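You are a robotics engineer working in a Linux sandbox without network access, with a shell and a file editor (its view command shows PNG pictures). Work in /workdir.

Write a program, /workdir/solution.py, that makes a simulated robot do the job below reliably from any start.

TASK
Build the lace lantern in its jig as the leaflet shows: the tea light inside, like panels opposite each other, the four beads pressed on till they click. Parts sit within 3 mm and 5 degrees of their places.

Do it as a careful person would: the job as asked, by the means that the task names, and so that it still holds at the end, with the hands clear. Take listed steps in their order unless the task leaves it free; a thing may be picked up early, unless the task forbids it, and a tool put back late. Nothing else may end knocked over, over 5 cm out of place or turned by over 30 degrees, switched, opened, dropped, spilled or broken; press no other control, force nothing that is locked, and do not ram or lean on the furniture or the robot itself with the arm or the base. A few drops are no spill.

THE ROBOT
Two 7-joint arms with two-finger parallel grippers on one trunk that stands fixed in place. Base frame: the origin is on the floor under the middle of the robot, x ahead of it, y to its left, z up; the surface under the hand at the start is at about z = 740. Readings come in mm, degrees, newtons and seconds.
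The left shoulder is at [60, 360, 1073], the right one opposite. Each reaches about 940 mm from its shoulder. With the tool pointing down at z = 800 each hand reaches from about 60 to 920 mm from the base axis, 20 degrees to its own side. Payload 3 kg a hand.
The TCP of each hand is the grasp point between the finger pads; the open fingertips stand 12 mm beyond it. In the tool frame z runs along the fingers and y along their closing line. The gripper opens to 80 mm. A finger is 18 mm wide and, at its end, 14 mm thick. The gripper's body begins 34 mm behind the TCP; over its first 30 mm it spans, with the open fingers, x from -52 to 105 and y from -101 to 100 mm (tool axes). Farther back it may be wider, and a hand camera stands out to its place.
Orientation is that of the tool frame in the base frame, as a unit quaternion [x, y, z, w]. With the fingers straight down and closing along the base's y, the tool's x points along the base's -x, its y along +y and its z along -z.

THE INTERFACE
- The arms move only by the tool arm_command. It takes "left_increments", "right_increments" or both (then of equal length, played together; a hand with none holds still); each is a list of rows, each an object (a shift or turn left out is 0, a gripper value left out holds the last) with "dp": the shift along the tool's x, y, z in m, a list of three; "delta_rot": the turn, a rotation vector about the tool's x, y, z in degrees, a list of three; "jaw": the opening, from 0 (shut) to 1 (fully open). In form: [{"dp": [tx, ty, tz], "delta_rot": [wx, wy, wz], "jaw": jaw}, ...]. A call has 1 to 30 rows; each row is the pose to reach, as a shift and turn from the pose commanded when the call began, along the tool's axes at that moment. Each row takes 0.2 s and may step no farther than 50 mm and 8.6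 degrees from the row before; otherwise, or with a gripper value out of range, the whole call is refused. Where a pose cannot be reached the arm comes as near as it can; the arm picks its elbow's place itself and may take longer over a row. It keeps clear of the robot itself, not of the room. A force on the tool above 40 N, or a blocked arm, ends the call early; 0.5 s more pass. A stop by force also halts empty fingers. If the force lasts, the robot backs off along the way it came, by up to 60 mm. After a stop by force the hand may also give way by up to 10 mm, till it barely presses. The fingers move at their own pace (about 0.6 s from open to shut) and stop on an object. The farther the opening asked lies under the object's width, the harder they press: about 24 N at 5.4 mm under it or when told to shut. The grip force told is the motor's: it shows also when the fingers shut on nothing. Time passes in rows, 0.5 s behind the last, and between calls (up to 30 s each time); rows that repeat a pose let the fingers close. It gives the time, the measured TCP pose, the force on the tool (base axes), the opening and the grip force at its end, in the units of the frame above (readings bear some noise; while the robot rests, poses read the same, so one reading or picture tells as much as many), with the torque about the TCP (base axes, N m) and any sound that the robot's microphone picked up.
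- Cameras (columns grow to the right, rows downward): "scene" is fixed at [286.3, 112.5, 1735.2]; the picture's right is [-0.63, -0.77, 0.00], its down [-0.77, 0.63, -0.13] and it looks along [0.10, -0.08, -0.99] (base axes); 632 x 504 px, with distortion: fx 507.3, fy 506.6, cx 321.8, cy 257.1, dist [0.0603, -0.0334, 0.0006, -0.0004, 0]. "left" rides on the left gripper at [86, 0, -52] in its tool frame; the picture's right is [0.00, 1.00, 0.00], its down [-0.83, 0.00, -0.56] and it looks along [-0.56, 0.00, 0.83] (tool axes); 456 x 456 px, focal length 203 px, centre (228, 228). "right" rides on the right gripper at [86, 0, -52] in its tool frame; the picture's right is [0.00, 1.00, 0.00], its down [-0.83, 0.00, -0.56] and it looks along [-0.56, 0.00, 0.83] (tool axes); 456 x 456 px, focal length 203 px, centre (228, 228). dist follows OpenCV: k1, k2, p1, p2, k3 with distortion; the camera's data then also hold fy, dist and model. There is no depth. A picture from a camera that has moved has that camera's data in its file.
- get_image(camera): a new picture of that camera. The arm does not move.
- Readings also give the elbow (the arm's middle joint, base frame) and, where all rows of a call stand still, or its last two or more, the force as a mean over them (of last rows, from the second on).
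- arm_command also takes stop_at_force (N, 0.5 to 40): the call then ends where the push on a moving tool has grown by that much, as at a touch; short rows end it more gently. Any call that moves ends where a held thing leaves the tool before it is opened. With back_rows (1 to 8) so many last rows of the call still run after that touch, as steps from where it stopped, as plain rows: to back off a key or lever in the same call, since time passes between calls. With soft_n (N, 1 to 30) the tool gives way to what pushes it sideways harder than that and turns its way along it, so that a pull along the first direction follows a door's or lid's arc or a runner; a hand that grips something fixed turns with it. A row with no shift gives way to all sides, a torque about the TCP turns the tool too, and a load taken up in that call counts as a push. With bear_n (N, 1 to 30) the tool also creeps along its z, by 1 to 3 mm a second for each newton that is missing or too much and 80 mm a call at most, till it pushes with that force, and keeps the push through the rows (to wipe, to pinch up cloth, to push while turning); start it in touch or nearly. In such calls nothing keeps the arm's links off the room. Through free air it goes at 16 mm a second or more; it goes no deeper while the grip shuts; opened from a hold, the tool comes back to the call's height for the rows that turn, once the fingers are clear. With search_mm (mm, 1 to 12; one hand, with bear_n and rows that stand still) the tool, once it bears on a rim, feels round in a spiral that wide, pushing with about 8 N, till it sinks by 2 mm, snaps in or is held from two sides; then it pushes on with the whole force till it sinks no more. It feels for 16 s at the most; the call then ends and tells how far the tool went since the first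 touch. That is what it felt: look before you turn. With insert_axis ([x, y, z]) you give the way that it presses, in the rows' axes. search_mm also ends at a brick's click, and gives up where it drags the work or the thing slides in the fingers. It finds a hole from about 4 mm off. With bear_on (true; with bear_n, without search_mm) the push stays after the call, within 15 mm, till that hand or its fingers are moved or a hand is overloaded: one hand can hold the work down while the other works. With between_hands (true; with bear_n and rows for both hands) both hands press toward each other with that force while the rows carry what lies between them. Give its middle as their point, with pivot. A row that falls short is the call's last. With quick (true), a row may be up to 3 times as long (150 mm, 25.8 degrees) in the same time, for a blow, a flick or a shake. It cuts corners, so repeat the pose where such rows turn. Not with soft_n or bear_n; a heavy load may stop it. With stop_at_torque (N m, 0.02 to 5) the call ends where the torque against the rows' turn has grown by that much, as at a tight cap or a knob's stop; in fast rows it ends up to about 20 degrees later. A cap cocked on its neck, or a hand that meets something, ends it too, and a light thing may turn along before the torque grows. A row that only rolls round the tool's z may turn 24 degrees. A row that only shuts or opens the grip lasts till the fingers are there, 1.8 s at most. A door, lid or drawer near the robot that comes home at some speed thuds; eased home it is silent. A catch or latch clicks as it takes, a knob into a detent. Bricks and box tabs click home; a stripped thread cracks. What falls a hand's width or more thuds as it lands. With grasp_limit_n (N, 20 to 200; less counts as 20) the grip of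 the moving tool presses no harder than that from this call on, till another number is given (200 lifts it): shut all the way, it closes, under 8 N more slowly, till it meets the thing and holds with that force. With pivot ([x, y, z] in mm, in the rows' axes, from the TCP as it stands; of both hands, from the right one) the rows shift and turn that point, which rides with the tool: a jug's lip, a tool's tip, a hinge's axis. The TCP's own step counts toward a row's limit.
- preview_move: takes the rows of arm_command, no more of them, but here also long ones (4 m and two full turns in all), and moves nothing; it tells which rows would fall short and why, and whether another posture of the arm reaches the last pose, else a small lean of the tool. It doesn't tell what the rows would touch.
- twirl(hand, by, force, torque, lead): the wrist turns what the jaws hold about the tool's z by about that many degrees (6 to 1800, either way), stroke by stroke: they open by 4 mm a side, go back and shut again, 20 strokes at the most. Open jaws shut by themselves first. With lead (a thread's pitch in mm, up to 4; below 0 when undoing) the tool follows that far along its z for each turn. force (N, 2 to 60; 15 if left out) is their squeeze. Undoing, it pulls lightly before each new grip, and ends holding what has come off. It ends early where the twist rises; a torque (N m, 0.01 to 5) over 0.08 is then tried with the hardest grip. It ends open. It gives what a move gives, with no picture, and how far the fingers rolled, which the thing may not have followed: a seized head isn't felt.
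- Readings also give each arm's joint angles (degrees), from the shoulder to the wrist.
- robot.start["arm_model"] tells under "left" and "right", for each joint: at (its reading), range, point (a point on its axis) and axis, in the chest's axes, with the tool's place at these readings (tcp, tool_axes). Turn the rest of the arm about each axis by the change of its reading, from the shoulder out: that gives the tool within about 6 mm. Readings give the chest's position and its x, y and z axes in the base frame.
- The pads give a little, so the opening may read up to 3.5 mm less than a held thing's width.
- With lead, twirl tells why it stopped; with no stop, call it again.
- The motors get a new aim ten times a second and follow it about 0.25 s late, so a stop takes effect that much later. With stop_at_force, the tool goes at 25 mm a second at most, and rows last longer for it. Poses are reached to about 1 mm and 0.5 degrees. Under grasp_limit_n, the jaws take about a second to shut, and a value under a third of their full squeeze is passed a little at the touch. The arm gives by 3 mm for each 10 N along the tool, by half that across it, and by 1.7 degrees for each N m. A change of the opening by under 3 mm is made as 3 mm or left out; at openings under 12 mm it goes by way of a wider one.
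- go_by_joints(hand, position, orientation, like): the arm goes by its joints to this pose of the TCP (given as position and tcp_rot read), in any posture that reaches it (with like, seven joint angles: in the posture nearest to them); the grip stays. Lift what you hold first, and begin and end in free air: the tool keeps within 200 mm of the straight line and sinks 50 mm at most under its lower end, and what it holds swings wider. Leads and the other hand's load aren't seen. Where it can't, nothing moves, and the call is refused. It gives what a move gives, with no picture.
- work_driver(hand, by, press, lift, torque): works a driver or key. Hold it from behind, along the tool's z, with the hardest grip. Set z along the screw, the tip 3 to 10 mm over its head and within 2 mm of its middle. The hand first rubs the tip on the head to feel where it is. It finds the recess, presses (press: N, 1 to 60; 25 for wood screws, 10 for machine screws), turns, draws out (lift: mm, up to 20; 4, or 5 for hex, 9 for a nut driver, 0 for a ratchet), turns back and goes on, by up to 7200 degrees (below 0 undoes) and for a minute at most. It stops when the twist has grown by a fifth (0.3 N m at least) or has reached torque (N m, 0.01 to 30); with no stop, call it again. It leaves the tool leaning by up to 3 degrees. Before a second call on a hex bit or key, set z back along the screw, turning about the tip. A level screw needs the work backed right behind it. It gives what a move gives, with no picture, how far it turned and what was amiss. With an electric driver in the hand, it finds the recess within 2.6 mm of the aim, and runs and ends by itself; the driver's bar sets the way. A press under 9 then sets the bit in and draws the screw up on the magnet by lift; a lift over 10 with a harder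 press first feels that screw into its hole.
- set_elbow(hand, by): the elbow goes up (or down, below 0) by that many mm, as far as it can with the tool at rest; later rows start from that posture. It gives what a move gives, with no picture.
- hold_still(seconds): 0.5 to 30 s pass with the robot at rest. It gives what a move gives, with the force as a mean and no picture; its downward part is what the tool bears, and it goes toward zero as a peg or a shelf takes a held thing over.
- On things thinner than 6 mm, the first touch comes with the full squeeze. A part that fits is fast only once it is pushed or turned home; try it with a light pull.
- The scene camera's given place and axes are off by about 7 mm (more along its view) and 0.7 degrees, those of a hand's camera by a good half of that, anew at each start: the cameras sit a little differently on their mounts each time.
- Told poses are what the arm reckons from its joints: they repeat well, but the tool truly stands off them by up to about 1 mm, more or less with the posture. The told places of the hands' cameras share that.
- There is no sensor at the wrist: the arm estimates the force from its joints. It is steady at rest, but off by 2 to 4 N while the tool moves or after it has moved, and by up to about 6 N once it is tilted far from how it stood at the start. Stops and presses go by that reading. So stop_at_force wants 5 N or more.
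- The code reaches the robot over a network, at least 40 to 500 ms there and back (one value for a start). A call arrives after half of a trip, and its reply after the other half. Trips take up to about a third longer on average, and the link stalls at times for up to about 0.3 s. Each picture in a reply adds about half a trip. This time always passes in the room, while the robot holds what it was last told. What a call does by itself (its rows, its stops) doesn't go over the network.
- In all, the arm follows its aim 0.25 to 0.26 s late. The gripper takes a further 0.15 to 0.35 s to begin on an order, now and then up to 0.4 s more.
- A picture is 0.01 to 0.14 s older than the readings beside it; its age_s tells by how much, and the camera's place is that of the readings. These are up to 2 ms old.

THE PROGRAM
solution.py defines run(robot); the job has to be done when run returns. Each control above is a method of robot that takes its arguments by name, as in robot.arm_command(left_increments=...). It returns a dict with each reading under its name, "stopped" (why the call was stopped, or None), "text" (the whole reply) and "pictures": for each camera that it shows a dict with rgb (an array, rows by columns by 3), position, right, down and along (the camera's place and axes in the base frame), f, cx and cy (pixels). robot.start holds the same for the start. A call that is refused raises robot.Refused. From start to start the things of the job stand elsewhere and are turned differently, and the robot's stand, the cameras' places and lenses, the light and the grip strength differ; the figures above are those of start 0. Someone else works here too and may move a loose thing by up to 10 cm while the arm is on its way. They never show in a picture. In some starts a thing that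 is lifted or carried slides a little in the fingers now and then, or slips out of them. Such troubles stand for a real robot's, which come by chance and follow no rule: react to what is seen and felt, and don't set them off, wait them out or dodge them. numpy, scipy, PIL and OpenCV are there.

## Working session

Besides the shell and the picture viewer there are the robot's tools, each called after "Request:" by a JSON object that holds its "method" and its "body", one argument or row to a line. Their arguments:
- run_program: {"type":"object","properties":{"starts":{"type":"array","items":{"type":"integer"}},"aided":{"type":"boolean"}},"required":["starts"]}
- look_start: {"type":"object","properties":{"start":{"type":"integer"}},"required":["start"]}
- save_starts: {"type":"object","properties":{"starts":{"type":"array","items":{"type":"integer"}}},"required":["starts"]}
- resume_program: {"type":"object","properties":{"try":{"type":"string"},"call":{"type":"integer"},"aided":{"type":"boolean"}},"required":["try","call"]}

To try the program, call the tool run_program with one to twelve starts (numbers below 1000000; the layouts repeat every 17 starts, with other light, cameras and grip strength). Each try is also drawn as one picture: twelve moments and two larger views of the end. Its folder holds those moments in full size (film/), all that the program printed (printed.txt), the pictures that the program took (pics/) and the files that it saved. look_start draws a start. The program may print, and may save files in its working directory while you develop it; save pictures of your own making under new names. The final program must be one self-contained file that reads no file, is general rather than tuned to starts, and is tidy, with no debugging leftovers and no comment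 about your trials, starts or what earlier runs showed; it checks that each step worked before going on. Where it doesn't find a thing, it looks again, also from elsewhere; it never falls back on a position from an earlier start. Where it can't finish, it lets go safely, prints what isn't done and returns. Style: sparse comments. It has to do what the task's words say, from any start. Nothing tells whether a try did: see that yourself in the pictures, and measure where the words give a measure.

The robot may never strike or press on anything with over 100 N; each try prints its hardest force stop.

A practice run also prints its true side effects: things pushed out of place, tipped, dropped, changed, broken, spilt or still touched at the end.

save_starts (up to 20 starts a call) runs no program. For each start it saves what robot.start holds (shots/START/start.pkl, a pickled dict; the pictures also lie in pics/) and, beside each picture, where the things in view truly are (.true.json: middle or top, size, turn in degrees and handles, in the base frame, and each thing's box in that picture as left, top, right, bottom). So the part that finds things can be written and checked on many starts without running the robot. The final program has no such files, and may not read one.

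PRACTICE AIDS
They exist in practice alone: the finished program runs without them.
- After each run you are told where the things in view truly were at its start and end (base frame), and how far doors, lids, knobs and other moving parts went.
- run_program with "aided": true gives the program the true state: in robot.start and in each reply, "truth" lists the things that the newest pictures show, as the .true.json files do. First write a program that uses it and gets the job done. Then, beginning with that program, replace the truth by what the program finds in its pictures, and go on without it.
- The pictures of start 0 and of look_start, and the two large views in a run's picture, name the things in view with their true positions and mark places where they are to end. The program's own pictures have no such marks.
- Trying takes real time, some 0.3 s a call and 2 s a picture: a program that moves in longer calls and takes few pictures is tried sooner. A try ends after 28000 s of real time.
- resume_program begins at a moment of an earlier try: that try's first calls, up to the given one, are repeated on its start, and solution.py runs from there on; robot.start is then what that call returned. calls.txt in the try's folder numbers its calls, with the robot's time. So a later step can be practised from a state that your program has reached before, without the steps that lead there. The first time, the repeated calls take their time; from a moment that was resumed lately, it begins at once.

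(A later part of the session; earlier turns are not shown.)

```bash
cd /workdir && cat src/c_find.py src/d_arm.py
```

```text
# Finding things

def misfit(shape, pose, seat):
    """The seat turned the way that is nearest to the pose, and how far the pose is off it in mm and degrees."""
    options = seat @ shape.turns
    seat = options[np.argmax((options[:, :3, :3] * pose[:3, :3]).sum((1, 2)))]
    if shape.round:
        seat = seat @ at(yaw=untwist(inv(seat) @ pose)[5])
    return seat, norm(placed(pose, shape.middle) - placed(seat, shape.middle)), norm(untwist(inv(seat) @ pose)[3:])


def around(point, reach):
    return point[0] - reach, point[0] + reach, point[1] - reach, point[1] + reach


def refine(shape, pose, views, boxes, shift, tilted=False):
    """The best pose, with its score, within some mm of the given one; unless tilted, on the same support."""
    turn = np.degrees(shift / norm((placed(pose, shape.points) - placed(pose, shape.middle))[:, :2], axis=1).max())
    yaw = 0 if shape.round and pose[2, 2] > 0.99 else turn
    spread = np.array([shift, shift, shift * tilted, turn * tilted, turn * tilted, yaw])
    best = sorted(views, key=lambda view: -outline_evidence(shape, pose[None], view, 2)[1, 0])[:6]
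    pose = climb(shape, pose, best, spread, np.geomspace(max(shift, 1.5), 1.0, 5 + 3 * tilted))
    pose = fit(shape, pose, best, boxes, [1, 1, 0.2 + tilted, 0.5 + 2 * tilted, 0.5 + 2 * tilted, 0.01 + yaw / 3])
    return distinct_score(shape, pose[None], views, 1.2)[0], pose


def ground(points, mat):
    """The height of the mat or the table under the points."""
    return np.where(np.abs(placed(inv(grown(mat, 4)), points)[..., :2]).max(-1) < 1, MAT_Z, TABLE_Z)


def likeliest(shape, poses, views, count):
    if len(poses) <= count:
        return poses
    return poses[np.argsort(outline_score(shape, poses, views, 0.6 * shape.step, 0.3))[-count:]]


def tinted(shape, points, views):
    """Which sets of points have the shape's colour."""
    colour, least = colour_score(shape.colours[0], points, views), 0.45 if shape.colours[0] == 'pale' else 0.27
    return colour > max(least, (least + 0.15) * colour.max(initial=0) * (points.shape[1] > 1))


def headings(shape, rest):
    """The yaws worth trying for a shape that turns about its first core point."""
    reach = norm((placed(rest, shape.points) - placed(rest, shape.core[0]))[:, :2], axis=1).max()
    return np.arange(0, 360 / len(shape.turns) if abs(rest[2, 2]) > 0.99 else 360, np.degrees(1.5 * shape.step / reach))


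def resting_poses(shape, rest, views, area, mat):
    """The likeliest poses on a grid over the area, with the shape in one rest on the mat or the table."""
    pivot = placed(rest, shape.core[0])
    spots = grid(np.arange(*area[:2], shape.step), np.arange(*area[2:], shape.step), [pivot[2]])
    spots[:, 2] += ground(spots, mat)
    spots = spots[tinted(shape, spots[:, None], views)]
    poses = shifted(spots) @ at(*-pivot) @ rest
    if shape.radius < 15:
        poses = likeliest(shape, poses, views, 3000)
        poses = poses[np.argsort(distinct_score(shape, poses, views, 0.6 * shape.step, 0.3))[-500:]]
    turns = np.array([inv(rest) @ at(*pivot, yaw) @ at(*-pivot) @ rest for yaw in headings(shape, rest)])
    poses = (poses[:, None] @ turns).reshape(-1, 4, 4)
    poses[:, 2, 3] = rest[2, 3] + ground(placed(poses, shape.middle[None])[:, 0], mat)
    return likeliest(shape, poses[tinted(shape, placed(poses, shape.core), views)], views, 1500)


class Relief:
    """The height of the table and the things on it, by the millimetre."""

    def __init__(self, boxes):
        self.heights, corners = np.full((1600, 1600), TABLE_Z, np.float32), placed(boxes, grid(*[(-1, 1)] * 3))
        for points in corners[np.argsort(corners[..., 2].max(1))]:
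            cv2.fillConvexPoly(self.heights, cv2.convexHull(np.int32(points[:, 1::-1] + 800.5)), points[:, 2].max())

    def under(self, spots, offsets=np.zeros(3)):
        """The height under each of the offsets from each spot."""
        cells = [np.int32(np.round(points[..., :2]) @ (1600, 1)) for points in (spots + 800, offsets)]
        return self.heights.take(np.add.outer(*cells))


def fallen_poses(shape, tilts, views, area, relief):
    """The likeliest poses on a grid over the area, with the shape come to rest on whatever is there."""
    spots = grid(np.arange(*area[:2], shape.step), np.arange(*area[2:], shape.step), [0])
    spots[:, 2] = relief.under(spots)
    levels = np.outer(np.arange(2, 2 * shape.radius, 8), UP)
    spots = spots[np.any([tinted(shape, spots[:, None] + level, views) for level in levels], 0)]
    poses = [NOTHING]
    for yaw in headings(shape, tilts[0]):
        turned = at(yaw=yaw) @ tilts @ at(*-shape.core[0])
        filling = placed(turned, shape.filling)
        lifts = (relief.under(spots, filling) - np.float32(filling[..., 2])).max(-1)
        middles = lifts + placed(turned, shape.middle[None])[:, 0, 2]
        for tilt in np.argsort(middles, 1).T[:2]:
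            shifts = np.c_[spots[:, :2], lifts[np.arange(len(spots)), tilt], 0 * spots]
            poses.append((twist(shifts) @ turned[tilt])[shifts[:, 2] < 160])
    poses = np.concatenate(poses)
    return likeliest(shape, poses[tinted(shape, placed(poses, shape.core), views)], views, 1500)


def wedged_poses(shape, views, area, obstacles):
    """The likeliest poses of a coloured shape that is caught on the obstacles at any height and angle."""
    axes = np.arange(*area[:2], 4), np.arange(*area[2:], 4), np.arange(TABLE_Z, 190, 4)
    cells, random = grid(*axes), np.random.default_rng(0)
    volume = colour_score(shape.colours[0], cells[:, None], views)
    seeds = cells[np.argsort(volume)[-1500:]]
    volume = np.pad(volume.reshape([len(axis) for axis in axes]), 1)
    draws = np.c_[random.choice(seeds, 60000), Rotation.random(60000, random).as_rotvec(degrees=True)]
    poses = twist(draws) @ at(*-shape.core[0])
    for spread in (5, 3, 0):
        index = np.clip(np.int32((placed(poses, shape.core) - cells[0]) / 4 + 1.5), 0, np.array(volume.shape) - 1)
        poses = poses[np.argsort(volume[tuple(index.T)].sum(0))[-4000:]]
        poses = poses[clearance(poses[:, None] @ shape.boxes, obstacles) < 4 + 2 * spread]
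        poses = likeliest(shape, poses, views, 400 if spread else 1000)
        if spread:
            changes = twist(random.normal(0, spread, (40 * len(poses), 6)))
            poses = np.repeat(poses, 40, 0) @ at(*shape.middle) @ changes @ at(*-shape.middle)
    return poses


def fits_in(shape, pose, boxes):
    heart = pose @ at(*shape.core[0]) @ column(0.1, -0.1, 0.1)
    return clearance((pose @ shape.solid)[None], boxes)[0] > -3 and clearance(heart[None, None], boxes)[0] > 2


def search(shape, poses, views, boxes, count=1, tilted=False):
    """The best scores and poses of so many shapes, starting from the given poses."""
    poses = poses[clearance(poses[:, None] @ shape.solid, boxes, 0.0) > -shape.step]
    scores = distinct_score(shape, poses, views, 0.6 * shape.step)
    middles = placed(poses, shape.middle[None])[:, 0]
    tried, found = [], []
    for _ in range(3 + 6 * count):
        if scores.max(initial=0) <= (0.6 * found[count - 1][0] if len(found) >= count else 0.05):
            break
        best = np.argmax(scores)
        alike = (poses[:, :3, 2] @ poses[best, :3, 2] > 0.8) & (norm(middles - middles[best], axis=1) < 2 * shape.step)
        scores[alike] = 0
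        tried.append(refine(shape, poses[best], views, boxes, 0.7 * shape.step, tilted))
        found = []
        for score, pose in sorted(tried, key=lambda entry: -entry[0]):
            if fits_in(shape, pose, np.concatenate([boxes] + [other @ shape.boxes for _, other in found])):
                found.append((score, pose))
        for score, pose in found:
            scores[(norm(middles - placed(pose, shape.middle), axis=1) < 3 * shape.step) & (scores < 0.7 * score)] = 0
    return found[:count]


def base_in(view):
    """The base's pose as one picture shows it, if it does; unlike the frame, it has no hole in its middle."""
    view.block(NOTHING)
    poses = resting_poses(BASE, at(z=-MAT_Z), [view], around((0, 0), 250), column(900, TABLE_Z, MAT_Z))
    for score, pose in search(BASE, poses, [view], NOTHING, 3):
        log('base', score, untwist(pose))  #dbg
        if score > 0.4 and colour_score('pale', placed(pose[None], grid([-10, 10], [-10, 10], [0])), [view])[0] > 0.35:
            return misfit(BASE, np.eye(4), at(*pose[:2, 3], 0, untwist(pose)[5]))[0]
    return None


def find_mat(views):
    """The mat under the kit, as a box."""
    xs, ys = np.arange(-300.0, 250, 2), np.arange(-480.0, 480, 3)
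    blue = colour_score('blue', grid(xs, ys, [MAT_Z])[:, None], views).reshape(len(xs), -1) > 0.4
    xs, ys = xs[blue.sum(1) > 60], ys[blue.sum(0) > 60]
    return box(xs.min() + 1, xs.max() - 1, ys.min() + 1, ys.max() - 1, TABLE_Z, MAT_Z)


def agreement(points, views, blur):
    """For each set of points, how well the pictures agree on the detail there."""
    total, squares = 0, 0
    for view in views:
        detail = np.tanh(3.3 * sum(cv2.split(view.logs(blur) - view.logs(4 * blur))))
        local = view.local(points)
        pixels = view.pixels(local)
        values = (sample(detail, pixels) * view.sees(local, pixels)).reshape(len(points), -1)
        total, squares = total + values, squares + values ** 2
    return (total ** 2).sum(1) / (squares.sum(1) + 1)


def find_leaflet(views):
    """The leaning sheet behind the kit, as a box behind the plane on which the pictures agree best."""
    sheet = grid([0], np.linspace(-150, 150, 45), np.linspace(20, 160, 20))
    best = np.array([180.0, 0.0, 31.0])
    for blur, steps in ((3.0, grid(range(-60, 61, 6), range(-15, 16, 3), [-4, 0, 4])),
                        (1.5, grid(*[range(-3, 4)] * 3) * [2, 1, 1.5]),
                        (1.0, grid(*[range(-2, 3)] * 3) * [1, 0.5, 0.7])):
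        planes = np.array([at(x, 0, TABLE_Z, yaw, lean) for x, yaw, lean in best + steps])
        best = best + steps[np.argmax(agreement(placed(planes, sheet), views, blur))]
    plane, columns = at(best[0], 0, TABLE_Z, best[1], best[2]), np.arange(-450.0, 451, 3)
    points = placed(plane, grid([0], columns, np.linspace(15, 250, 60))).reshape(len(columns), -1, 3)
    gains = np.convolve(np.clip(agreement(points, views, 1.0), 0, 3), np.ones(140), 'same')
    return plane @ at(y=columns[np.argmax(gains)]) @ box(0, 150, -235, 235, -40, 305)


def changed_places(before, after, kit, boxes, vacated):
    """Where two pictures of the fixed camera differ, other than at the vacated boxes; the biggest change first."""
    old, new = (cv2.GaussianBlur(np.log(picture['rgb'] + np.float32(10)), (0, 0), 1.0) for picture in (before, after))
    change = np.abs(new - old - np.median(new - old, (0, 1))).max(2)
    mask = cv2.morphologyEx(np.uint8(change > 0.13), cv2.MORPH_OPEN, np.ones((3, 3)))
    if not len(rows):
        return []
    lens = np.array([[after['f'], 0, after['cx']], [0, after.get('fy', after['f']), after['cy']], [0, 0, 1]])
    distortion = np.array(after.get('dist', [0.0] * 5))
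    slopes = cv2.undistortPoints(np.c_[columns, rows][:, None] + 0.5, lens, distortion)[:, 0]
    eye = placed(inv(kit), after['position'])
    rays = np.c_[slopes, np.ones(len(rows))] @ np.array([after['right'], after['down'], after['along']]) @ kit[:3, :3]
    points = eye + rays * np.minimum(first_hit(eye, rays, boxes), 1e4)[:, None]
    mask[rows, columns] = np.isinf(first_hit(eye, rays, vacated)) & (np.abs(points) < (230, 500, 150)).all(1)
    count, labels = cv2.connectedComponents(cv2.dilate(mask, np.ones((5, 5))))
    blobs = [(labels * mask)[rows, columns] == k for k in range(1, count)]
    blobs.sort(key=lambda blob: -change[rows, columns][blob].sum())
    return [np.median(points[blob], 0) for blob in blobs if blob.sum() > 8]


# The arms

# The joint angles that keep an arm from folding up or flipping its wrist, and the limits of the room it may use.
COMFORT = np.array([[-90, 110], [-55, 90], [-60, 60], [20, 170], [-115, 115], [-25, 170], [-203, 113]])
WALLS = np.array([at(yaw=turn) @ box(-900, 900, 640, 740, -700, 900) for turn in (0, 180)])
BERTH = 50.0


class Setback(Exception):
    """A step did not work; the job looks again and makes another attempt."""


class Refusal(Setback):
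    """The robot would not make a move."""


class Linkage:
    """An arm's joints, from the model that the robot gives; poses are in the base frame."""

    def __init__(self, readings, name):
        model = readings['arm_model'][name]
        self.zero, self.limits = np.array(model['at']), np.array(model['range'])
        self.points, self.axes = np.array(model['point']), np.array(model['axis'])
        self.chest, self.tool = at(*readings['chest position']), at(*model['tcp'])
        self.chest[:3, :3], self.tool[:3, :3] = np.transpose(readings['chest axes']), np.transpose(model['tool_axes'])
        self.limbs = np.array([self.limb(self.points[1]), self.limb(self.points[4])])
        self.seeds = grid(range(-20, 81, 20), (-25, 5, 35), [0], (90, 120, 150), (-70, 0, 70), (25, 60, 95),
                          range(-195, 106, 50))
        self.seeded = KDTree(self.features(self.tools(self.seeds)))

    def limb(self, end):
        """A box from the elbow to the shoulder or the wrist."""
        elbow, along, across = at(*self.points[3]), unit(end - self.points[3]), self.axes[3]
        elbow[:3, :3] = np.c_[np.cross(across, along), across, along]
        return elbow @ column(75, -60, norm(end - self.points[3]) + 40)

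    @staticmethod
    def features(poses):
        return (poses[:, :3] * [150, 150, 300, 1]).reshape(-1, 12)

    def frames(self, joints):
        """For rows of joint angles, how each link has moved."""
        turns = (joints - self.zero)[..., None] * self.axes
        steps = twist(np.concatenate([0 * turns, turns], -1))
        steps[..., :3, 3] = self.points - (steps[..., :3, :3] @ self.points[..., None])[..., 0]
        return np.stack(list(itertools.accumulate([self.chest, *steps.swapaxes(0, 1)], np.matmul))[1:], 1)

    def tools(self, joints):
        return self.frames(joints)[:, -1] @ self.tool

    def solve(self, poses, near=None):
        """Joint angles for each pose, with the elbow up or as in the near ones; NaN where there are none."""
        if near is None:
            joints = self.seeds[self.seeded.query(self.features(poses))[1]]
            stiffness = np.array([0, 0, 1, 0, 0.03, 0, 0])
        else:
            joints, stiffness = near + np.zeros((len(poses), 7)), np.zeros(7)
        for damping in np.geomspace(10, 0.02, 10):
            frames = self.frames(joints)
            tools, turned = frames[:, -1] @ self.tool, frames[..., :3, :3]
            axes = (turned @ self.axes[..., None])[..., 0]
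            levers = tools[:, None, :3, 3] - (turned @ self.points[..., None])[..., 0] - frames[..., :3, 3]
            slopes = np.concatenate([np.radians(np.cross(axes, levers)), 4 * axes], -1)
            turn = Rotation.from_matrix(poses[:, :3, :3] @ tools[:, :3, :3].swapaxes(1, 2))
            error = np.c_[(poses - tools)[:, :3, 3], 4 * turn.as_rotvec(degrees=True)]
            step = np.linalg.solve(slopes @ slopes.swapaxes(1, 2) + damping * np.diag(stiffness + 0.2),
                                   slopes @ error[..., None] - (damping * stiffness * joints)[..., None])
            joints = np.clip(joints + np.clip(step[..., 0], -25, 25), *COMFORT.T)
        return np.where(norm(error, axis=1, keepdims=True) < 2, joints, np.nan)


class Arm:
    def __init__(self, robot, readings, name, side):
        self.robot, self.readings, self.name, self.side = robot, readings, name, side
        self.linkage, self.home = Linkage(readings, name), tool_pose((-20, 400 * side, 340), -90 * side)
        self.kit = at(550, 0, SURFACE_HEIGHT - TABLE_Z)
        self.mount, self.offset, self.birch = np.eye(4), np.zeros(3), np.float32([0.03, -0.09])
        self.load = self.grip = self.pinch = self.origin = None
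        self.snapped = self.dropped = False
        self.bounds, self.mishaps = WALLS, []

    @property
    def told(self):
        pose = at(*self.readings[self.name + '_position'])
        pose[:3, :3] = Rotation.from_quat(self.readings[self.name + '_tcp_rot']).as_matrix()
        return pose

    @property
    def pose(self):
        return inv(self.kit) @ self.told

    @property
    def opening(self):
        return self.readings[self.name + '_gripper_width']

    @property
    def joints(self):
        return np.array(self.readings[self.name + '_joint angles'])

    @property
    def bearing(self):
        return self.readings[self.name + '_contact_force'][2]

    def squared(self, grip):
        """The load's pose in the tool frame as the pads allow it: it can only slide and swing in their plane."""
        return twist(untwist(grip @ inv(self.pinch)) * [1, 0, 1, 0, 1, 0]) @ self.pinch

    def postures(self, poses, near=None):
        return self.linkage.solve(self.kit @ poses, near) if len(poses) else np.zeros((0, 7))

    def bodies(self, joints, opening=80):
        """The limbs, the hand and its load, with room for it to slide down, at rows of joint angles."""
        frames = inv(self.kit) @ self.linkage.frames(joints)
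        hand = np.r_[hand_boxes(opening), [box(-9, 9, -1 - opening / 2, 1 + opening / 2, -34, 12)]]
        if self.load:
            load = grown(self.grip @ self.load.shape.boxes, 5)
            hand = np.r_[hand, load, at(*-20 * self.pose[2, :3]) @ load]
        return np.concatenate([frames[:, 2:4] @ self.linkage.limbs, frames[:, 6:] @ self.linkage.tool @ hand], 1)

    def strain(self, poses, headroom=0):
        """How awkward each pose is for the arm; infinite if the pose or the headroom over it is out of reach."""
        joints = self.postures(poses)
        reached, costs = np.flatnonzero(np.isfinite(joints[:, 0])), np.full(len(poses), np.inf)
        if not len(reached):
            return costs
        poses, joints = poses[reached], joints[reached]
        above = self.postures(at(z=headroom) @ poses, joints) if headroom else joints
        share = np.abs(joints - self.linkage.limits.mean(1)) / np.ptp(self.linkage.limits, axis=1) * 2
        effort = 2 * (share ** 10).sum(1) + share[:, 6] + np.abs(joints[:, :5]) @ [1 / 40, 0, 1 / 15, 0, 1 / 150]
        effort += np.maximum(20 - joints[:, 5], 0) / 20 + np.maximum(above[:, 3] - 162, 0) / 4
        effort += np.maximum(-self.side * poses[:, 1, 3] - 60, 0) / 40
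        for mishap in self.mishaps:
            effort += 3 * (norm(Linkage.features(poses - mishap), axis=1) < 70)
        bodies = np.concatenate([self.bodies(joints), self.bodies(np.nan_to_num(above))], 1)
        usable = (np.abs(above - joints).max(1) < 50) & (clearance(bodies, self.bounds, BERTH) == BERTH)
        costs[reached[usable]] = effort[usable]
        return costs

    def path(self, *stops, step=45.0, turn=5.8):
        """Poses that ease along straight lines through the stops."""
        poses, start = [], self.pose
        for end in stops:
            change = untwist(inv(start) @ end)
            count = int(np.ceil(1.25 * max(norm(change[:3]) / step, norm(change[3:]) / turn, 0.1)))
            shares = np.arange(1, count + 1) / count
            poses += list(start @ twist(np.outer(shares - 0.04 * np.sin(2 * np.pi * shares), change))) + [end]
            start = end
        return poses

    def rows(self, poses, origin, jaw=None):
        changes = [untwist(inv(origin) @ pose) for pose in poses]
        grip = {} if jaw is None else {'jaw': float(np.clip(jaw / 80, 0, 1))}
        rows = [dict(dp=list(change[:3] / 1000), delta_rot=list(change[3:]), **grip) for change in changes]
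        return {self.name + '_increments': rows}

    def command(self, control, **arguments):
        """Calls one of the robot's controls; tells whether something stopped it."""
        try:
            self.readings.update(control(**arguments))
        except self.robot.Refused as refusal:
            log('REFUSED', self.name, refusal, self.joints.round(), np.round(arguments.get('like', 0)))  #dbg
            raise Refusal(f'a move was refused: {refusal}') from None
        stopped = self.readings['stopped']
        if stopped and 'as was asked' not in stopped: log('STOPPED', self.name, stopped[:110], untwist(self.pose)[:3])  #dbg
        self.snapped |= 'snap' in self.readings['text'].partition('heard:')[2]
        if self.load and (self.opening < 0.5 or 'left the tool' in (stopped or '')):
            self.dropped = True
            raise Setback('it slipped out of the fingers')
        return bool(stopped)

    def play(self, poses, jaw=None, **options):
        """Runs through the poses; tells whether something stopped the tool."""
        origin = self.pose
        for some in batches(poses, 30):
            if self.command(self.robot.arm_command, **self.rows(some, origin, jaw), **options):
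                return True
            origin = some[-1]
        return False

    def go(self, *stops, **pace):
        """A straight move through free air."""
        for _ in range(2):
            if self.play(self.path(*stops, **pace)):
                raise Setback('the arm was stopped on its way')
            if apart(stops[-1], self.pose) < 3:
                return
            stops = stops[-1:]
        log('SHORT', self.name, self.joints.round(), self.readings['text'].partition('out of reach')[2][:170])  #dbg
        raise Refusal('the arm fell short')

    def swing(self, pose, joints, more_legs=0):
        """Goes by the joints, in legs that keep the tool near a straight line."""
        places = self.linkage.tools(np.linspace(self.joints, joints, 13))[:, :3, 3]
        bulge = norm(places - np.linspace(places[0], places[-1], 13), axis=1).max()
        legs = np.linspace(self.joints, joints, 2 + int(np.sqrt(bulge / 50)) + more_legs)[1:]
        for told, like in zip([*self.linkage.tools(legs)[:-1], self.kit @ pose], legs):
            if self.command(self.robot.go_by_joints, hand=self.name, position=list(told[:3, 3]), like=list(like),
                            orientation=list(Rotation.from_matrix(told[:3, :3]).as_quat())):
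                raise Setback('the arm was stopped on its way')

    def reaches(self, pose):
        return 'fall short' not in self.robot.preview_move(**self.rows([pose], self.pose))['text']

    def shifts(self, *offsets, **options):
        """Runs through these offsets from where the tool stands, without turning it."""
        return self.play([at(*offset) @ self.pose for offset in offsets], **options)

    def lift(self, height, step=15):
        self.go(at(z=height) @ self.pose, step=step)

    def lower(self, depth, force, step=1.5):
        return self.shifts(*np.linspace(0, -depth, int(depth / step) + 2)[1:, None] * UP, stop_at_force=force)

    def feel_in(self):
        """Feels round for a hole under the held part."""
        self.play([self.pose] * 3, bear_n=6, search_mm=3, insert_axis=list(-self.pose[2, :3]))

    def settle(self, tip, target, across, along):
        """Brings a point that rides with the tool to its target within these tolerances, arriving from above."""
        for gain in (0.8, 0.6, 0.5, 0.4, 0.4):
            error = target - placed(self.pose, tip)
            if norm(error[:2]) < across and abs(error[2]) < along:
                break
            self.shifts(*[gain * error + lift * UP for lift in (2, 2, 1, 0)])

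    def set_jaw(self, opening):
        self.load, self.dropped = None, False
        self.play([self.pose], opening)


Stop = collections.namedtuple('Stop', 'cost pose joints')


class Router:
    """Finds an arm's way: straight up, across by the joints, and straight down."""

    def __init__(self, arm, idle, obstacles, opening, margin):
        self.arm, self.obstacles, self.opening, self.margin, self.known = arm, obstacles, opening, margin, {}
        self.bounds = np.r_[WALLS, idle.bodies(idle.joints[None], idle.opening)[0]]
        self.berth = clearance(arm.bodies(arm.joints[None], opening), self.bounds, BERTH)[0] - 3
        self.wary = arm.load and arm.load.name == 'bead'

    def room(self, joints):
        """For rows of joint angles, whether the arm is clear of the walls and the other arm, and of all things."""
        bodies = self.arm.bodies(joints, self.opening)
        within = clearance(bodies, self.bounds, BERTH) > self.berth
        return within, within & (clearance(bodies, self.obstacles) > self.margin)

    def ladder(self, pose, joints):
        """The stops in free air that a straight move joins to a pose."""
        heights = np.array([0, 20, 40, 60, 80, 105, 130, 160, 200, 240])
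        poses = raised(pose, heights)
        rungs = np.r_[[joints], self.arm.postures(poses[1:], joints)]
        within, free = self.room(np.nan_to_num(rungs))
        smooth = np.cumprod(np.r_[True, np.abs(np.diff(rungs, axis=0)).max(1) < 30] & within)
        return [Stop(heights[k] / 20, poses[k], rungs[k]) for k in np.flatnonzero(smooth & free)]

    def stopovers(self, end):
        places = grid([-60, -130], [60, 190, 320], [220, 310]) * [1, self.arm.side, 1]
        poses = [tool_pose(place, yaw * self.arm.side) for place in places for yaw in (-100, -20)]
        if self.wary:
            ring = [placed(at(yaw=yaw), (150, 0, height)) for yaw in range(0, 360, 30) for height in (140, 190)]
            poses += [at(*place - end[:3, 3]) @ end for place in ring]
        postures = self.arm.postures(np.array(poses))
        return [Stop(15, pose, joints) for pose, joints in zip(poses, postures) if np.isfinite(joints[0])]

    def risk(self, way):
        """A cost for taking a bead over the lantern or close round it, where it would be lost if it fell."""
        joints = np.concatenate([np.linspace(first.joints, last.joints, 25) for first, last in zip(way, way[1:])])
        places = (inv(self.arm.kit) @ self.arm.linkage.tools(joints))[:, :2, 3]
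        off_middle, behind = np.abs(places[1:]).max(1), (places[1:, 0] > 0) & (np.abs(places[1:, 1]) < 60)
        return norm(np.diff(places, axis=0), axis=1) @ (((off_middle < 90) | behind) / 2 + 2 * (off_middle < 38))

    def joins(self, first, last):
        key = (*first.joints, *last.joints)
            count = 12 + int(np.abs(first.joints - last.joints).max() / 3)
            self.known[key] = self.room(np.linspace(first.joints, last.joints, count))[1].all()

    def find(self, end, whim):
        """The stops of the shortest clear way to a pose, if there is one; with a whim, of some other."""
        joints = self.arm.postures(end[None])[0]
        ups = self.ladder(self.arm.pose, self.arm.joints)
        overs = [] if np.isnan(joints[0]) else self.ladder(end, joints)
        ways, costs = [], []
        for via in [[]] + [[stop] for stop in self.stopovers(end)] if ups and overs else ():
            risk = self.risk([ups[-1], *via, overs[0]]) if self.wary else 0
            for way in ([up, *via, over] for up in ups for over in overs):
                turning = np.abs(np.diff([stop.joints for stop in way], axis=0)).max(1).sum()
                ways.append(way)
                costs.append(risk + sum(stop.cost for stop in way) + turning / 30)
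        for k in np.argsort(costs + 20 * whim * np.random.default_rng().random(len(ways))):
            if all(map(self.joins, ways[k], ways[k][1:])):
                return ways[k]
        log('NO WAY', self.arm.name, self.arm.joints.round(), untwist(end)[:3], joints.round(), len(ups), len(overs), self.berth, self.margin)  #dbg
        return None
```

```bash
cd /workdir && cat src/e_kit.py
```

```text
# The kit

class Kind:
    """A kind of part: how deep it goes into its seat, how it is held, how it comes, may be laid aside and may land."""

    def __init__(self, name, count, depth, grips, rests, spares, falls, least=0.28):
        self.name, self.count, self.depth, self.least = name, count, depth, least
        self.shape, self.falls = SHAPES[name], falls
        self.rests = [self.resting(pose, pose[2, 3]) for pose in rests]
        self.spares = [self.resting(pose @ at(*-self.shape.middle), 0) for pose in spares]
        hands = np.array([tool @ hand_boxes(width + 10) for tool, _, width in grips])
        possible = clearance(hands, self.shape.boxes) > 2.5
        tools, self.costs, self.widths = (np.array(each)[possible] for each in zip(*grips))
        self.grips, self.openings = self.shape.turns[:, None] @ tools, np.clip(self.widths + 11, 14, 80)

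    def resting(self, pose, height):
        """The pose moved so that the part's lowest point is at this height."""
        return at(z=height - placed(pose, self.shape.points)[:, 2].min()) @ pose


def pinches(width, contacts, holds, cost=0.0, yaw=0, leans=(*range(-100, 101, 10), -25, 25, -45, 45)):
    """Grips as tool pose, cost and width.

    Contacts are where the pads take the part, holds are where on the pads, as the tool's x and z; best first.
    """
    return [(tool_pose(contact, yaw, lean) @ at(-x, 0, -z), cost + 0.4 * (j + k), width)
            for (j, contact), (k, (x, z)), lean in itertools.product(enumerate(contacts), enumerate(holds), leans)]


def on_axis(*heights):
    return np.outer(heights, UP)


def tipped(*angles):
    return [at(pitch=angle) for angle in angles]


def propped(pose, angles=(), ways=(0, 90, 180, 270)):
    """A pose and the ways in which it may be tilted by what it lies on."""
    return np.array([pose] + [at(yaw=way, pitch=angle) @ at(yaw=-way) @ pose for angle in angles for way in ways])


def shortfall(width):
    """How far above its seat a part is let go: a panel held by its edges has to slide down the last stretch."""
    return 45.0 * (width > 70)


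def panel_grips():
    """By the faces at the top or at a corner, or across the edges."""
    grips = pinches(2, on_axis(75, 83), [(0, 3.5), (0, 6.5)])
    for corner in grid([-1, 1], [0], [-1, 1]):
        grips += pinches(2, 48 * UP + corner * [(23, 0, 34), (32, 0, 42.5)], [(0, 7.5)], 2, 0, ROUND)
    holds = [(0, 6), (0, 11.8), (-9, 13.4), (9, 13.4)]
    return grips + pinches(75, on_axis(86, 60, 35, 10), holds, 3, 90, range(-140, 141, 10))


CORNER_HOLDS = [(-4.5, 8.5), (4.5, 8.5)]
SLOPES, ROUND = (6, 12, 20, 30, 42, 56, 72), range(-180, 180, 10)
PANEL = dict(count=2, depth=POST_TOP, rests=tipped(0), falls=[propped(at(roll=90), SLOPES, range(0, 181, 45))],
             spares=[at(y=25, roll=20) @ at(pitch=90), at(y=32, roll=20), at(roll=90)], grips=panel_grips())
KINDS = {kind.name: kind for kind in (
    Kind('post', count=4, depth=12, rests=[at(z=2)], spares=tipped(90),
         falls=[propped(at(pitch=90), SLOPES, (0, 180)), propped(at())],
         grips=pinches(16, on_axis(78.5, 88, 60, 35, 10), [(0, 6), (0, 10)] + CORNER_HOLDS,
                       leans=range(-140, 141, 10))),
    Kind('pink panel', **PANEL),
    Kind('teal panel', **PANEL),
    Kind('roof', count=1, depth=6, rests=tipped(0), spares=tipped(0, 25, 45, 122),
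         falls=[propped(at(), SLOPES), propped(at(pitch=122), SLOPES[1:4:2])],
         grips=pinches(16, on_axis(39), [(0, 3), (0, 6)] + CORNER_HOLDS, leans=range(-130, 131, 10))
         + pinches(62, [(x, 0, 7) for x in (0, -18, 18)], [(0, 6)], 3, 0, ROUND)),
    Kind('frame', count=1, depth=17, rests=[at(z=8)], spares=tipped(0, 25),
         falls=[propped(at(), SLOPES, range(0, 360, 45))],
         grips=pinches(27, [(x, 40.5, 4) for x in (0, -16, 16)], [(0, 3), (0, 5), (0, 8), (0, 9.5)] + CORNER_HOLDS)),
    Kind('tea light', count=1, depth=5, rests=tipped(0), spares=tipped(0, 25, 45, 90),
         falls=[propped(at(), SLOPES[1:5]), propped(at(pitch=90)), propped(at(pitch=136))],
         grips=pinches(38, on_axis(12, 9), [(0, 7), (0, 9)] + CORNER_HOLDS, leans=range(-170, 171, 10))),
    Kind('bead', count=4, depth=9, rests=tipped(0, 90), spares=tipped(0, 10, 20, 90), least=0.24,
         falls=[propped(at()), propped(at(pitch=90))],
         grips=pinches(16, on_axis(8, 11), [(0, 5.5), (0, 8.5)] + CORNER_HOLDS,
                       leans=(*range(-120, 121, 10), -25, 25))))}

# The leaflet's steps: each part's kind and its seat.
STEPS = ([('tea light', at(z=-5))] + [('post', at(x, y)) for x, y in CORNERS]
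         + [('pink panel', at(x, 0, 0, 90)) for x in (SOCKET, -SOCKET)]
         + [('teal panel', at(0, y)) for y in (SOCKET, -SOCKET)] + [('frame', at(z=POST_TOP))]
         + [('bead', at(x, y, FRAME_TOP)) for x, y in CORNERS] + [('roof', at(z=FRAME_TOP - 6))])
WALLING, TOPPING = ('post', 'pink panel', 'teal panel', 'frame'), ('bead', 'roof')
WORK_AREA = (-235, 200, -420, 420)
FAINT, CLEAR = 0.15, 0.35


class Part:
    """A part where it was last seen, and how well; seat is set once it is built in."""

    def __init__(self, name, pose, score=1.0, seat=None):
        self.name, self.shape, self.pose, self.score, self.seat = name, SHAPES[name], pose, score, seat
        self.sure, self.hemmed = score > (0.5 if name == 'bead' else CLEAR) and pose[2, 2] > 0.99, None
        self.trail = []

    @property
    def middle(self):
        return placed(self.pose, self.shape.middle)

    def overlaps(self, boxes):
        return clearance((self.pose @ self.shape.boxes)[None], boxes)[0] < 0


class Table:
    """What is known to be on the table."""

    def __init__(self):
        self.base = Part('base', np.eye(4), seat=np.eye(4))
        self.parts = [self.base]
        self.fixtures = [at(yaw=90 * k) @ box(61, 68, -42, 42, MAT_Z, -6) for k in range(4)]
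        self.mat = box(-600, 600, -900, 900, TABLE_Z, MAT_Z)
        self.lost, self.ghosts = {}, []

    def things(self, *without):
        return np.concatenate([self.fixtures, [at(z=-1) @ self.mat]]
                              + [part.pose @ part.shape.boxes for part in self.parts if part not in without])

    def obstacles(self, *without):
        return np.r_[self.things(*without), [self.mat, box(-600, 600, -900, 900, -100, TABLE_Z)]]

    def count(self, name):
        return sum(part.name == name for part in self.parts)

    def loose(self, name):
        return [part for part in self.parts if part.name == name and part.seat is None]

    def seated(self, name, near, within):
        return [part for part in self.parts if part.name == name and part.seat is not None
                and norm(part.seat[:2, 3] - near[:2, 3]) < within]

    def forget(self, part):
        if part in self.parts:
            self.parts.remove(part)
        self.lost[part.name] = part

    def spot(self, name, views, area, count=1, fallen=False, hints=()):
        """New parts of a kind that the pictures show in an area, or at the hinted poses."""
        kind, shape = KINDS[name], SHAPES[name]
        if count < 1 or not views:
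            return []
        boxes = np.concatenate([self.things()] + [seen.pose @ shape.boxes for seen in self.ghosts if seen.name == name])
        for view in views:
            view.block(boxes)
        poses = np.concatenate([resting_poses(shape, rest, views, area, self.mat) for rest in kind.rests])
        found = search(shape, poses, views, boxes, count) + [refine(shape, pose, views, boxes, 2) for pose in hints]
        if fallen:
            relief = Relief(self.obstacles())
            poses = np.concatenate([fallen_poses(shape, tilts, views, area, relief) for tilts in kind.falls])
            if shape.colours[0] != 'pale':
                poses = np.r_[poses, wedged_poses(shape, views, area, self.obstacles())]
            found += [(score - 0.03, pose) for score, pose in search(shape, poses, views, boxes, count, name != 'bead')]
        found.sort(key=lambda entry: -entry[0])
        log('spot', name, *[(score, untwist(pose)) for score, pose in found])  #dbg
        return [Part(name, pose, score) for score, pose in found[:count] if score > FAINT]

    def follow(self, part, views, shift):
        boxes = self.things(part)
        for view in views:
            view.block(boxes)
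        return refine(part.shape, part.pose, views, boxes, shift)

    def survey(self, views):
        for view in views:
            view.block(NOTHING)
        self.fixtures.append(find_leaflet(views))
        self.mat = find_mat(views)
        for names in (('post', 'teal panel', 'pink panel', 'roof', 'frame'), KINDS):
            for name in names:
                self.parts += self.spot(name, views, WORK_AREA, KINDS[name].count - len(self.loose(name)))
            self.parts[1:] = [Part(part.name, *self.follow(part, views, 2)[::-1]) for part in self.parts[1:]]
            if names is not KINDS:
                self.parts = [part for part in self.parts if part.sure]
        self.note_holders()

    def note_holders(self):
        """Adds the stand and the rails that the parts came in to the obstacles."""
        posts, frames, pinks, teals = ([part.pose for part in self.loose(name) if part.sure]
                                       for name in ('post', 'frame', 'pink panel', 'teal panel'))
        if posts:
            (x0, y0), (x1, y1) = np.min(posts, 0)[:2, 3] - 11, np.max(posts, 0)[:2, 3] + 11
            self.fixtures.append(box(x0, x1, y0, y1, MAT_Z, -4.5))
        self.fixtures += [pose @ box(-31, 31, y - 4, y + 4, 0, 17) for pose in pinks + teals for y in (-6.5, 6.5)]
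        self.fixtures += [at(*pose[:3, 3]) @ box(-42, 42, y - 6, y + 6, -8, -0.5) for pose in frames for y in (-40, 40)]

    def check(self, part, views):
        """Measures a part that should be in its seat, and gives its score."""
        boxes, foot = self.things(part), at(*part.seat[:3, 3])
        for view in views:
            view.block(boxes)
        seat, twirl = misfit(part.shape, part.pose, part.seat)[0], 0.01 if part.shape.round else 1.0
        play, tilt = (0.25, 0.8) if part.name == 'post' else (0.7, 0.3)
        pose = climb(part.shape, seat, views, [play, play, 0, tilt, tilt, twirl], (1.6, 1.2, 0.9), foot)
        part.pose = fit(part.shape, pose, views, boxes, [play, play, 0.5, tilt, tilt, twirl], foot)
        score = outline_score(part.shape, part.pose[None], views, 1.2)[0]
        log('  check', part.name, score, untwist(inv(foot) @ part.pose @ inv(seat) @ foot))  #dbg
        return score

    def tie_to_frame(self, near, far):
        """Takes out the pose error of a picture from close over the frame, by the frame as the other one shows it."""
        for frame in self.seated('frame', np.eye(4), 100):
            score, pose = self.check(frame, [near, far]), near.pose
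            self.check(frame, [far])
            seen = climb(frame.shape, frame.pose, [near], [1.2, 1.2, 1.2, 0, 0, 0], (2, 1.4, 1, 0.7, 0.5))
            seen = fit(frame.shape, seen, [near], self.things(frame), [0.5] * 3 + [0.02] * 3, reaches=(3, 2, 1.5))
            near.pose = frame.pose @ inv(seen) @ pose
            if self.check(frame, [near, far]) < score + 0.025:
                near.pose = pose

    def goal(self, part, seat, views):
        """The seat as the parts that form it really stand."""
        if part.name in ('tea light', 'post'):
            return seat
        if part.name in TOPPING:
            frame = self.seated('frame', seat, 100)[0]
            self.check(frame, views)
            actual = frame.pose @ inv(misfit(frame.shape, frame.pose, frame.seat)[0]) @ seat
            return at(*(actual - seat)[:2, 3]) @ seat
        posts = self.seated('post', seat, 70 if part.name == 'frame' else 50)
        for post in posts:
            self.check(post, views)
        feet = np.array([post.seat[:2, 3] - seat[:2, 3] for post in posts])
        leans = np.array([placed(post.pose, POST_TOP * UP)[:2] - post.seat[:2, 3] for post in posts])
        yaw = np.degrees((feet[:, 0] * leans[:, 1] - feet[:, 1] * leans[:, 0]).sum() / (feet ** 2).sum())
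        return at(*(seat[:3, 3] + [*leans.mean(0), 0]), yaw) @ at(*-seat[:3, 3]) @ seat

    def held_pose(self, part, tool, views):
        """Measures a part in the fingers."""
        reaches = (1.5, 1.5, 1.2) if 'panel' in part.name else (3, 2.5, 2, 1.5)
        shape, boxes, twirl = part.shape, self.things(part), 0.01 if part.shape.round else 1.0
        for view in views:
            view.block(boxes)
        kept = fit(shape, part.pose, views, boxes, [0.7, 0.5, 0.7, 0.4, 0.5, twirl], tool, reaches)
        slides = np.arange(-9, min(30, shape.radius), 1.5)[:, None] * -tool[2, :3] * [1, 0, 1]
        swings = twist(grid([0], [0], [0], [0], np.arange(-15, 15.1, 1.5) if shape.radius > 15 else [0], [0]))
        if shape.radius > 15:
            slides = np.r_[slides, grid(np.arange(-6, 6.1, 1.5), [0], np.arange(-9, 30, 1.5))]
        poses = (tool @ shifted(slides)[:, None] @ swings @ inv(tool) @ kept).reshape(-1, 4, 4)

        def merits(poses, blur):
            """A part slides down more readily than sideways."""
            sideways = norm((poses @ inv(kept) @ tool - tool)[:, :2, 3], axis=1)
            return support(shape, poses, views, blur) - 0.015 * sideways

        slid = poses[np.argmax(merits(poses, 1.2))]
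        slid = fit(shape, slid, views, boxes, [1.5, 0.3, 1.5, 0.3, 1.5, twirl], tool, reaches)
        old, new = merits(np.array([kept, slid]), 1.0)
        log('held', old, untwist(inv(tool) @ kept @ inv(part.pose) @ tool), new, untwist(inv(tool) @ slid @ inv(part.pose) @ tool))  #dbg
        return slid if new > 1.05 * old + 0.02 else kept


# Planning a grasp

Plan = collections.namedtuple('Plan', 'cost part arm width opening grasp goal')


def cramp(tools, openings, obstacles):
    """A cost for the hand's lean and for how little room it has to come straight down; infinite where it has none."""
    sizes, size = np.unique(np.broadcast_to(openings, tools.shape[:-2]), return_inverse=True)
    hands = np.array([hand_boxes(opening, 9.0) for opening in sizes]).reshape(-1, 12, 4, 4)
    lean = np.degrees(np.arccos(np.clip(-tools[..., 2, 2], -1, 1)))
    gaps = np.where((np.abs(tools[..., 2, 1]) < 0.5) & (lean < 95), 12.0, 0.0)
    for height in (0, 8, 22, 45, 80, 115):
        free = gaps > 3.5
        bodies = (at(z=height) @ tools[free])[:, None] @ hands[size.reshape(free.shape)[free]]
        gap = clearance(bodies, obstacles, 12.0 if height else 4.0)
        gaps[free] = np.minimum(gaps[free], gap if height else 12 * (gap > 3.5))
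    return np.where(gaps > 3.5, (lean / 25) ** 2 + (12 - gaps) / 4, np.inf)


def hovering(grasp, distance=40):
    """From where the hand comes down to a grasp, in the plane of its pads."""
    return at(*distance * unit(UP - grasp[2, 1] * grasp[:3, 1])) @ grasp


def easiest(arm, tools, costs, headroom):
    """The least cost over a grip's turns, and the turn that has it."""
    costs, usable = costs.copy(), np.isfinite(costs)
    costs[usable] += arm.strain(tools[usable], headroom)
    return costs.min(0), costs.argmin(0)


def best_plan(arms, part, pose, seat, obstacles):
    """The easiest way to take a part from a pose to a seat; its cost is infinite if there is none."""
    kind = KINDS[part.name]
    grasps, ends = pose @ kind.grips, raised(seat, shortfall(kind.widths) * (seat[2, 2] > 0.99)) @ kind.grips
    wider = np.minimum(kind.openings + 7, 80)
    wide, narrow = cramp(grasps, wider, obstacles), cramp(grasps, kind.openings, obstacles) + 1
    taking, setting = np.minimum(wide, narrow), np.full(narrow.shape, np.inf)
    possible = np.isfinite(taking).any(0)
    setting[:, possible] = cramp(ends[:, possible], kind.openings[possible], obstacles)
    floors, best = kind.costs + taking.min(0) + setting.min(0), Plan(np.inf, part, *[None] * 5)
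    for some, arm in itertools.product(np.array_split(np.argsort(floors), len(floors) // 8 + 1), arms):
        if floors[some[0]] + 1 >= best.cost:
            break
        first, takes = easiest(arm, grasps[:, some], taking[:, some], 90)
        last, puts = easiest(arm, ends[:, some], setting[:, some], max(90, kind.depth + 32))
        for k, cost, take, put in zip(some, kind.costs[some] + first + last, takes, puts):
            if cost < best.cost:
                opening = wider[k] if wide[take, k] < narrow[take, k] else kind.openings[k]
                goal = seat @ kind.grips[put, k] @ inv(kind.grips[take, k])
                best = Plan(cost, part, arm, kind.widths[k], opening, grasps[take, k], goal)
    return best


def grippable(arms, part, pose, obstacles):
    kind = KINDS[part.name]
    costs = cramp(pose @ kind.grips, kind.openings, obstacles)
    tools = (pose @ kind.grips)[costs < min(np.sort(costs, None)[:150].max() + 1e-6, 9)]
    return any(np.isfinite(arm.strain(tools, 90)).any() for arm in arms)


def hemmed_in(arms, table, part, seat):
    """Whether a part that is needed late will be much harder to get at once the walls stand."""
    rest = table.obstacles(part, *[other for other in table.parts[1:] if other.name not in TOPPING])
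    built = np.concatenate([rest] + [pose @ SHAPES[name].boxes for name, pose in STEPS if name not in TOPPING])
    now, later = (best_plan(arms, part, part.pose, seat, boxes).cost for boxes in (rest, built))
    return later >= min(now + 3, 8)


def open_spots(table, part):
    """Roomy places on the mat: before the jig and at either end."""
    things, spots = table.things(part), grid(np.arange(-150, 80, 20), np.arange(-300, 301, 20), [MAT_Z])
    spots = spots[(ground(1.1 * spots, table.mat) == MAT_Z) & (norm((spots - part.middle)[:, :2], axis=1) > 40)]
    gaps = clearance((shifted(spots) @ column(1, 0, 150))[:, None], things[things[:, 2, 3] > MAT_Z], 100.0)
    return [spots[np.argmax(gaps - norm(spots[:, :2] - near, axis=1) / 4)]
            for near in ((-150, 0), (-40, 290), (-40, -290))]


def plan_into_the_open(arms, table, part, seat):
    """The easiest way to put an awkwardly placed part down where there is room, as near to upright as it can be."""
    obstacles, spares = table.obstacles(part), KINDS[part.name].spares
    stands = spares[0][2, 2] > 0.99
    skews = (0, 20, -20, 40, -40) if part.name == 'bead' and part.pose[2, 2] < 0.5 else (0,)
    poses = [at(*part.middle, skew) @ at(*-part.middle) @ part.pose for skew in skews]
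    pose = next((pose for pose in poses if grippable(arms, part, pose, obstacles)), None)
    if pose is None:
        return None

    @functools.cache
    def onward(spot, yaw, upright):
        """What it will take to get the part from there to its seat, or else onto its foot."""
        if upright:
            return best_plan(arms, part, at(*spot), seat, obstacles).cost
        return min(best_plan(arms, part, at(*spot, yaw) @ spares[-1], goal, obstacles).cost + extra
                   for goal, extra in [(seat, 2)] + [(at(*spot, yaw) @ rest, 6) for rest in spares[-2:-1] if stands])

    options = [(np.inf, None)]
    for rest, spot in itertools.product(spares if pose is poses[0] else spares[-1:], open_spots(table, part)):
        upright = stands and rest[2, 2] > 0.5
        for yaw in range(0, 360, 45 if rest[2, 2] < 0.99 else 360):
            target = at(*spot, yaw) @ rest
            if clearance((at(z=2) @ target @ part.shape.solid)[None], table.things(part))[0] > 1.5:
                plan = best_plan(arms, part, pose, target, obstacles)
                if np.isfinite(plan.cost):
                    later = min(onward(tuple(spot), yaw * (not upright), upright), 30)
                    options.append((plan.cost + 2 * later, plan._replace(goal=plan.goal @ inv(pose) @ part.pose)))
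        if min(cost for cost, _ in options) < 40 - 15 * upright:
            break
    return min(options, key=lambda option: option[0])[1]


def pushes(table, part):
    """Straight pushes that a part has room for: a frame where they meet it, their length and where it gets to."""
    things, shape = table.things(part), part.shape
    for yaw in range(0, 360, 30):
        way = at(*part.middle[:2], 0, yaw)
        body = placed(inv(way) @ part.pose, shape.filling)
        inertia, ends = (body[:, :2] ** 2).sum(1).mean(), (body[:, 1].min(), body[:, 1].max())
        for aside, length in grid([0] + [0.7 * end for end in ends if abs(end) > 30], (20, 40, 70)):
            shares = np.linspace(0, length, 9) / (inertia + aside ** 2)
            poses = way @ twist(np.outer(shares, [inertia, 0, 0, 0, 0, -np.degrees(aside)])) @ inv(way) @ part.pose
            gaps = clearance((at(z=3) @ poses)[:, None] @ shape.solid, things)
            middle = placed(poses[-1], shape.middle)
            floors = ground(np.array([part.middle, middle, middle + 12 * way[:3, 0]]), table.mat)
            met = body[np.abs(body[:, 1] - aside) < 9]
            free = gaps.min() > min(gaps[0], 2.5) - 0.5 and np.ptp(floors) == 0
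            if free and len(met) and middle[0] > WORK_AREA[0] + 40:
                x, _, z = met[np.argmin(met @ [1, 0, 0.2])]
                yield way @ at(x, aside, max(z, floors[0])), length, poses[-1]


def plan_nudge(arms, table, part):
    """The easiest push with a finger after which a part can be gripped: arm, opening, start, end and new pose."""
    obstacles, options = table.obstacles(part), []
    ways = grid((0, 20, 40, 60, 80), (-1, 1), (0, -6, 6), range(0, 360, 90), (0, -15, 15, -25, 25))
    fingers = np.array([tool_pose((-16, off, 3 + abs(lean) / 6), turn, lean) @ at(0, side * (opening / 2 + 7), -12)
                        for opening, side, off, turn, lean in ways])
    for contact, length, pose in pushes(table, part):
        starts, shift = contact @ fingers, (length + 7) * contact[:3, 0]
        costs = cramp(starts, ways[:, 0], table.obstacles()) + length / 30 + np.abs(ways) @ [1 / 60, 0, 1 / 4, 0, 0]
        for share in (0.5, 1):
            some = np.isfinite(costs)
            costs[some] += cramp(at(*share * shift) @ starts[some], ways[some, 0], obstacles) / 2
        some = np.argsort(costs)[:min(40, np.isfinite(costs).sum())]
        for arm in arms if len(some) else ():
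            totals = costs[some] + arm.strain(starts[some], 90) + arm.strain(at(*shift) @ starts[some])
            k = some[np.argmin(totals)]
            options.append((totals.min(), (arm, ways[k, 0], starts[k], at(*shift) @ starts[k], pose)))
    return next((plan for cost, plan in sorted(options, key=lambda option: option[0])
                 if np.isfinite(cost) and grippable(arms, part, plan[-1], obstacles)), None)
```

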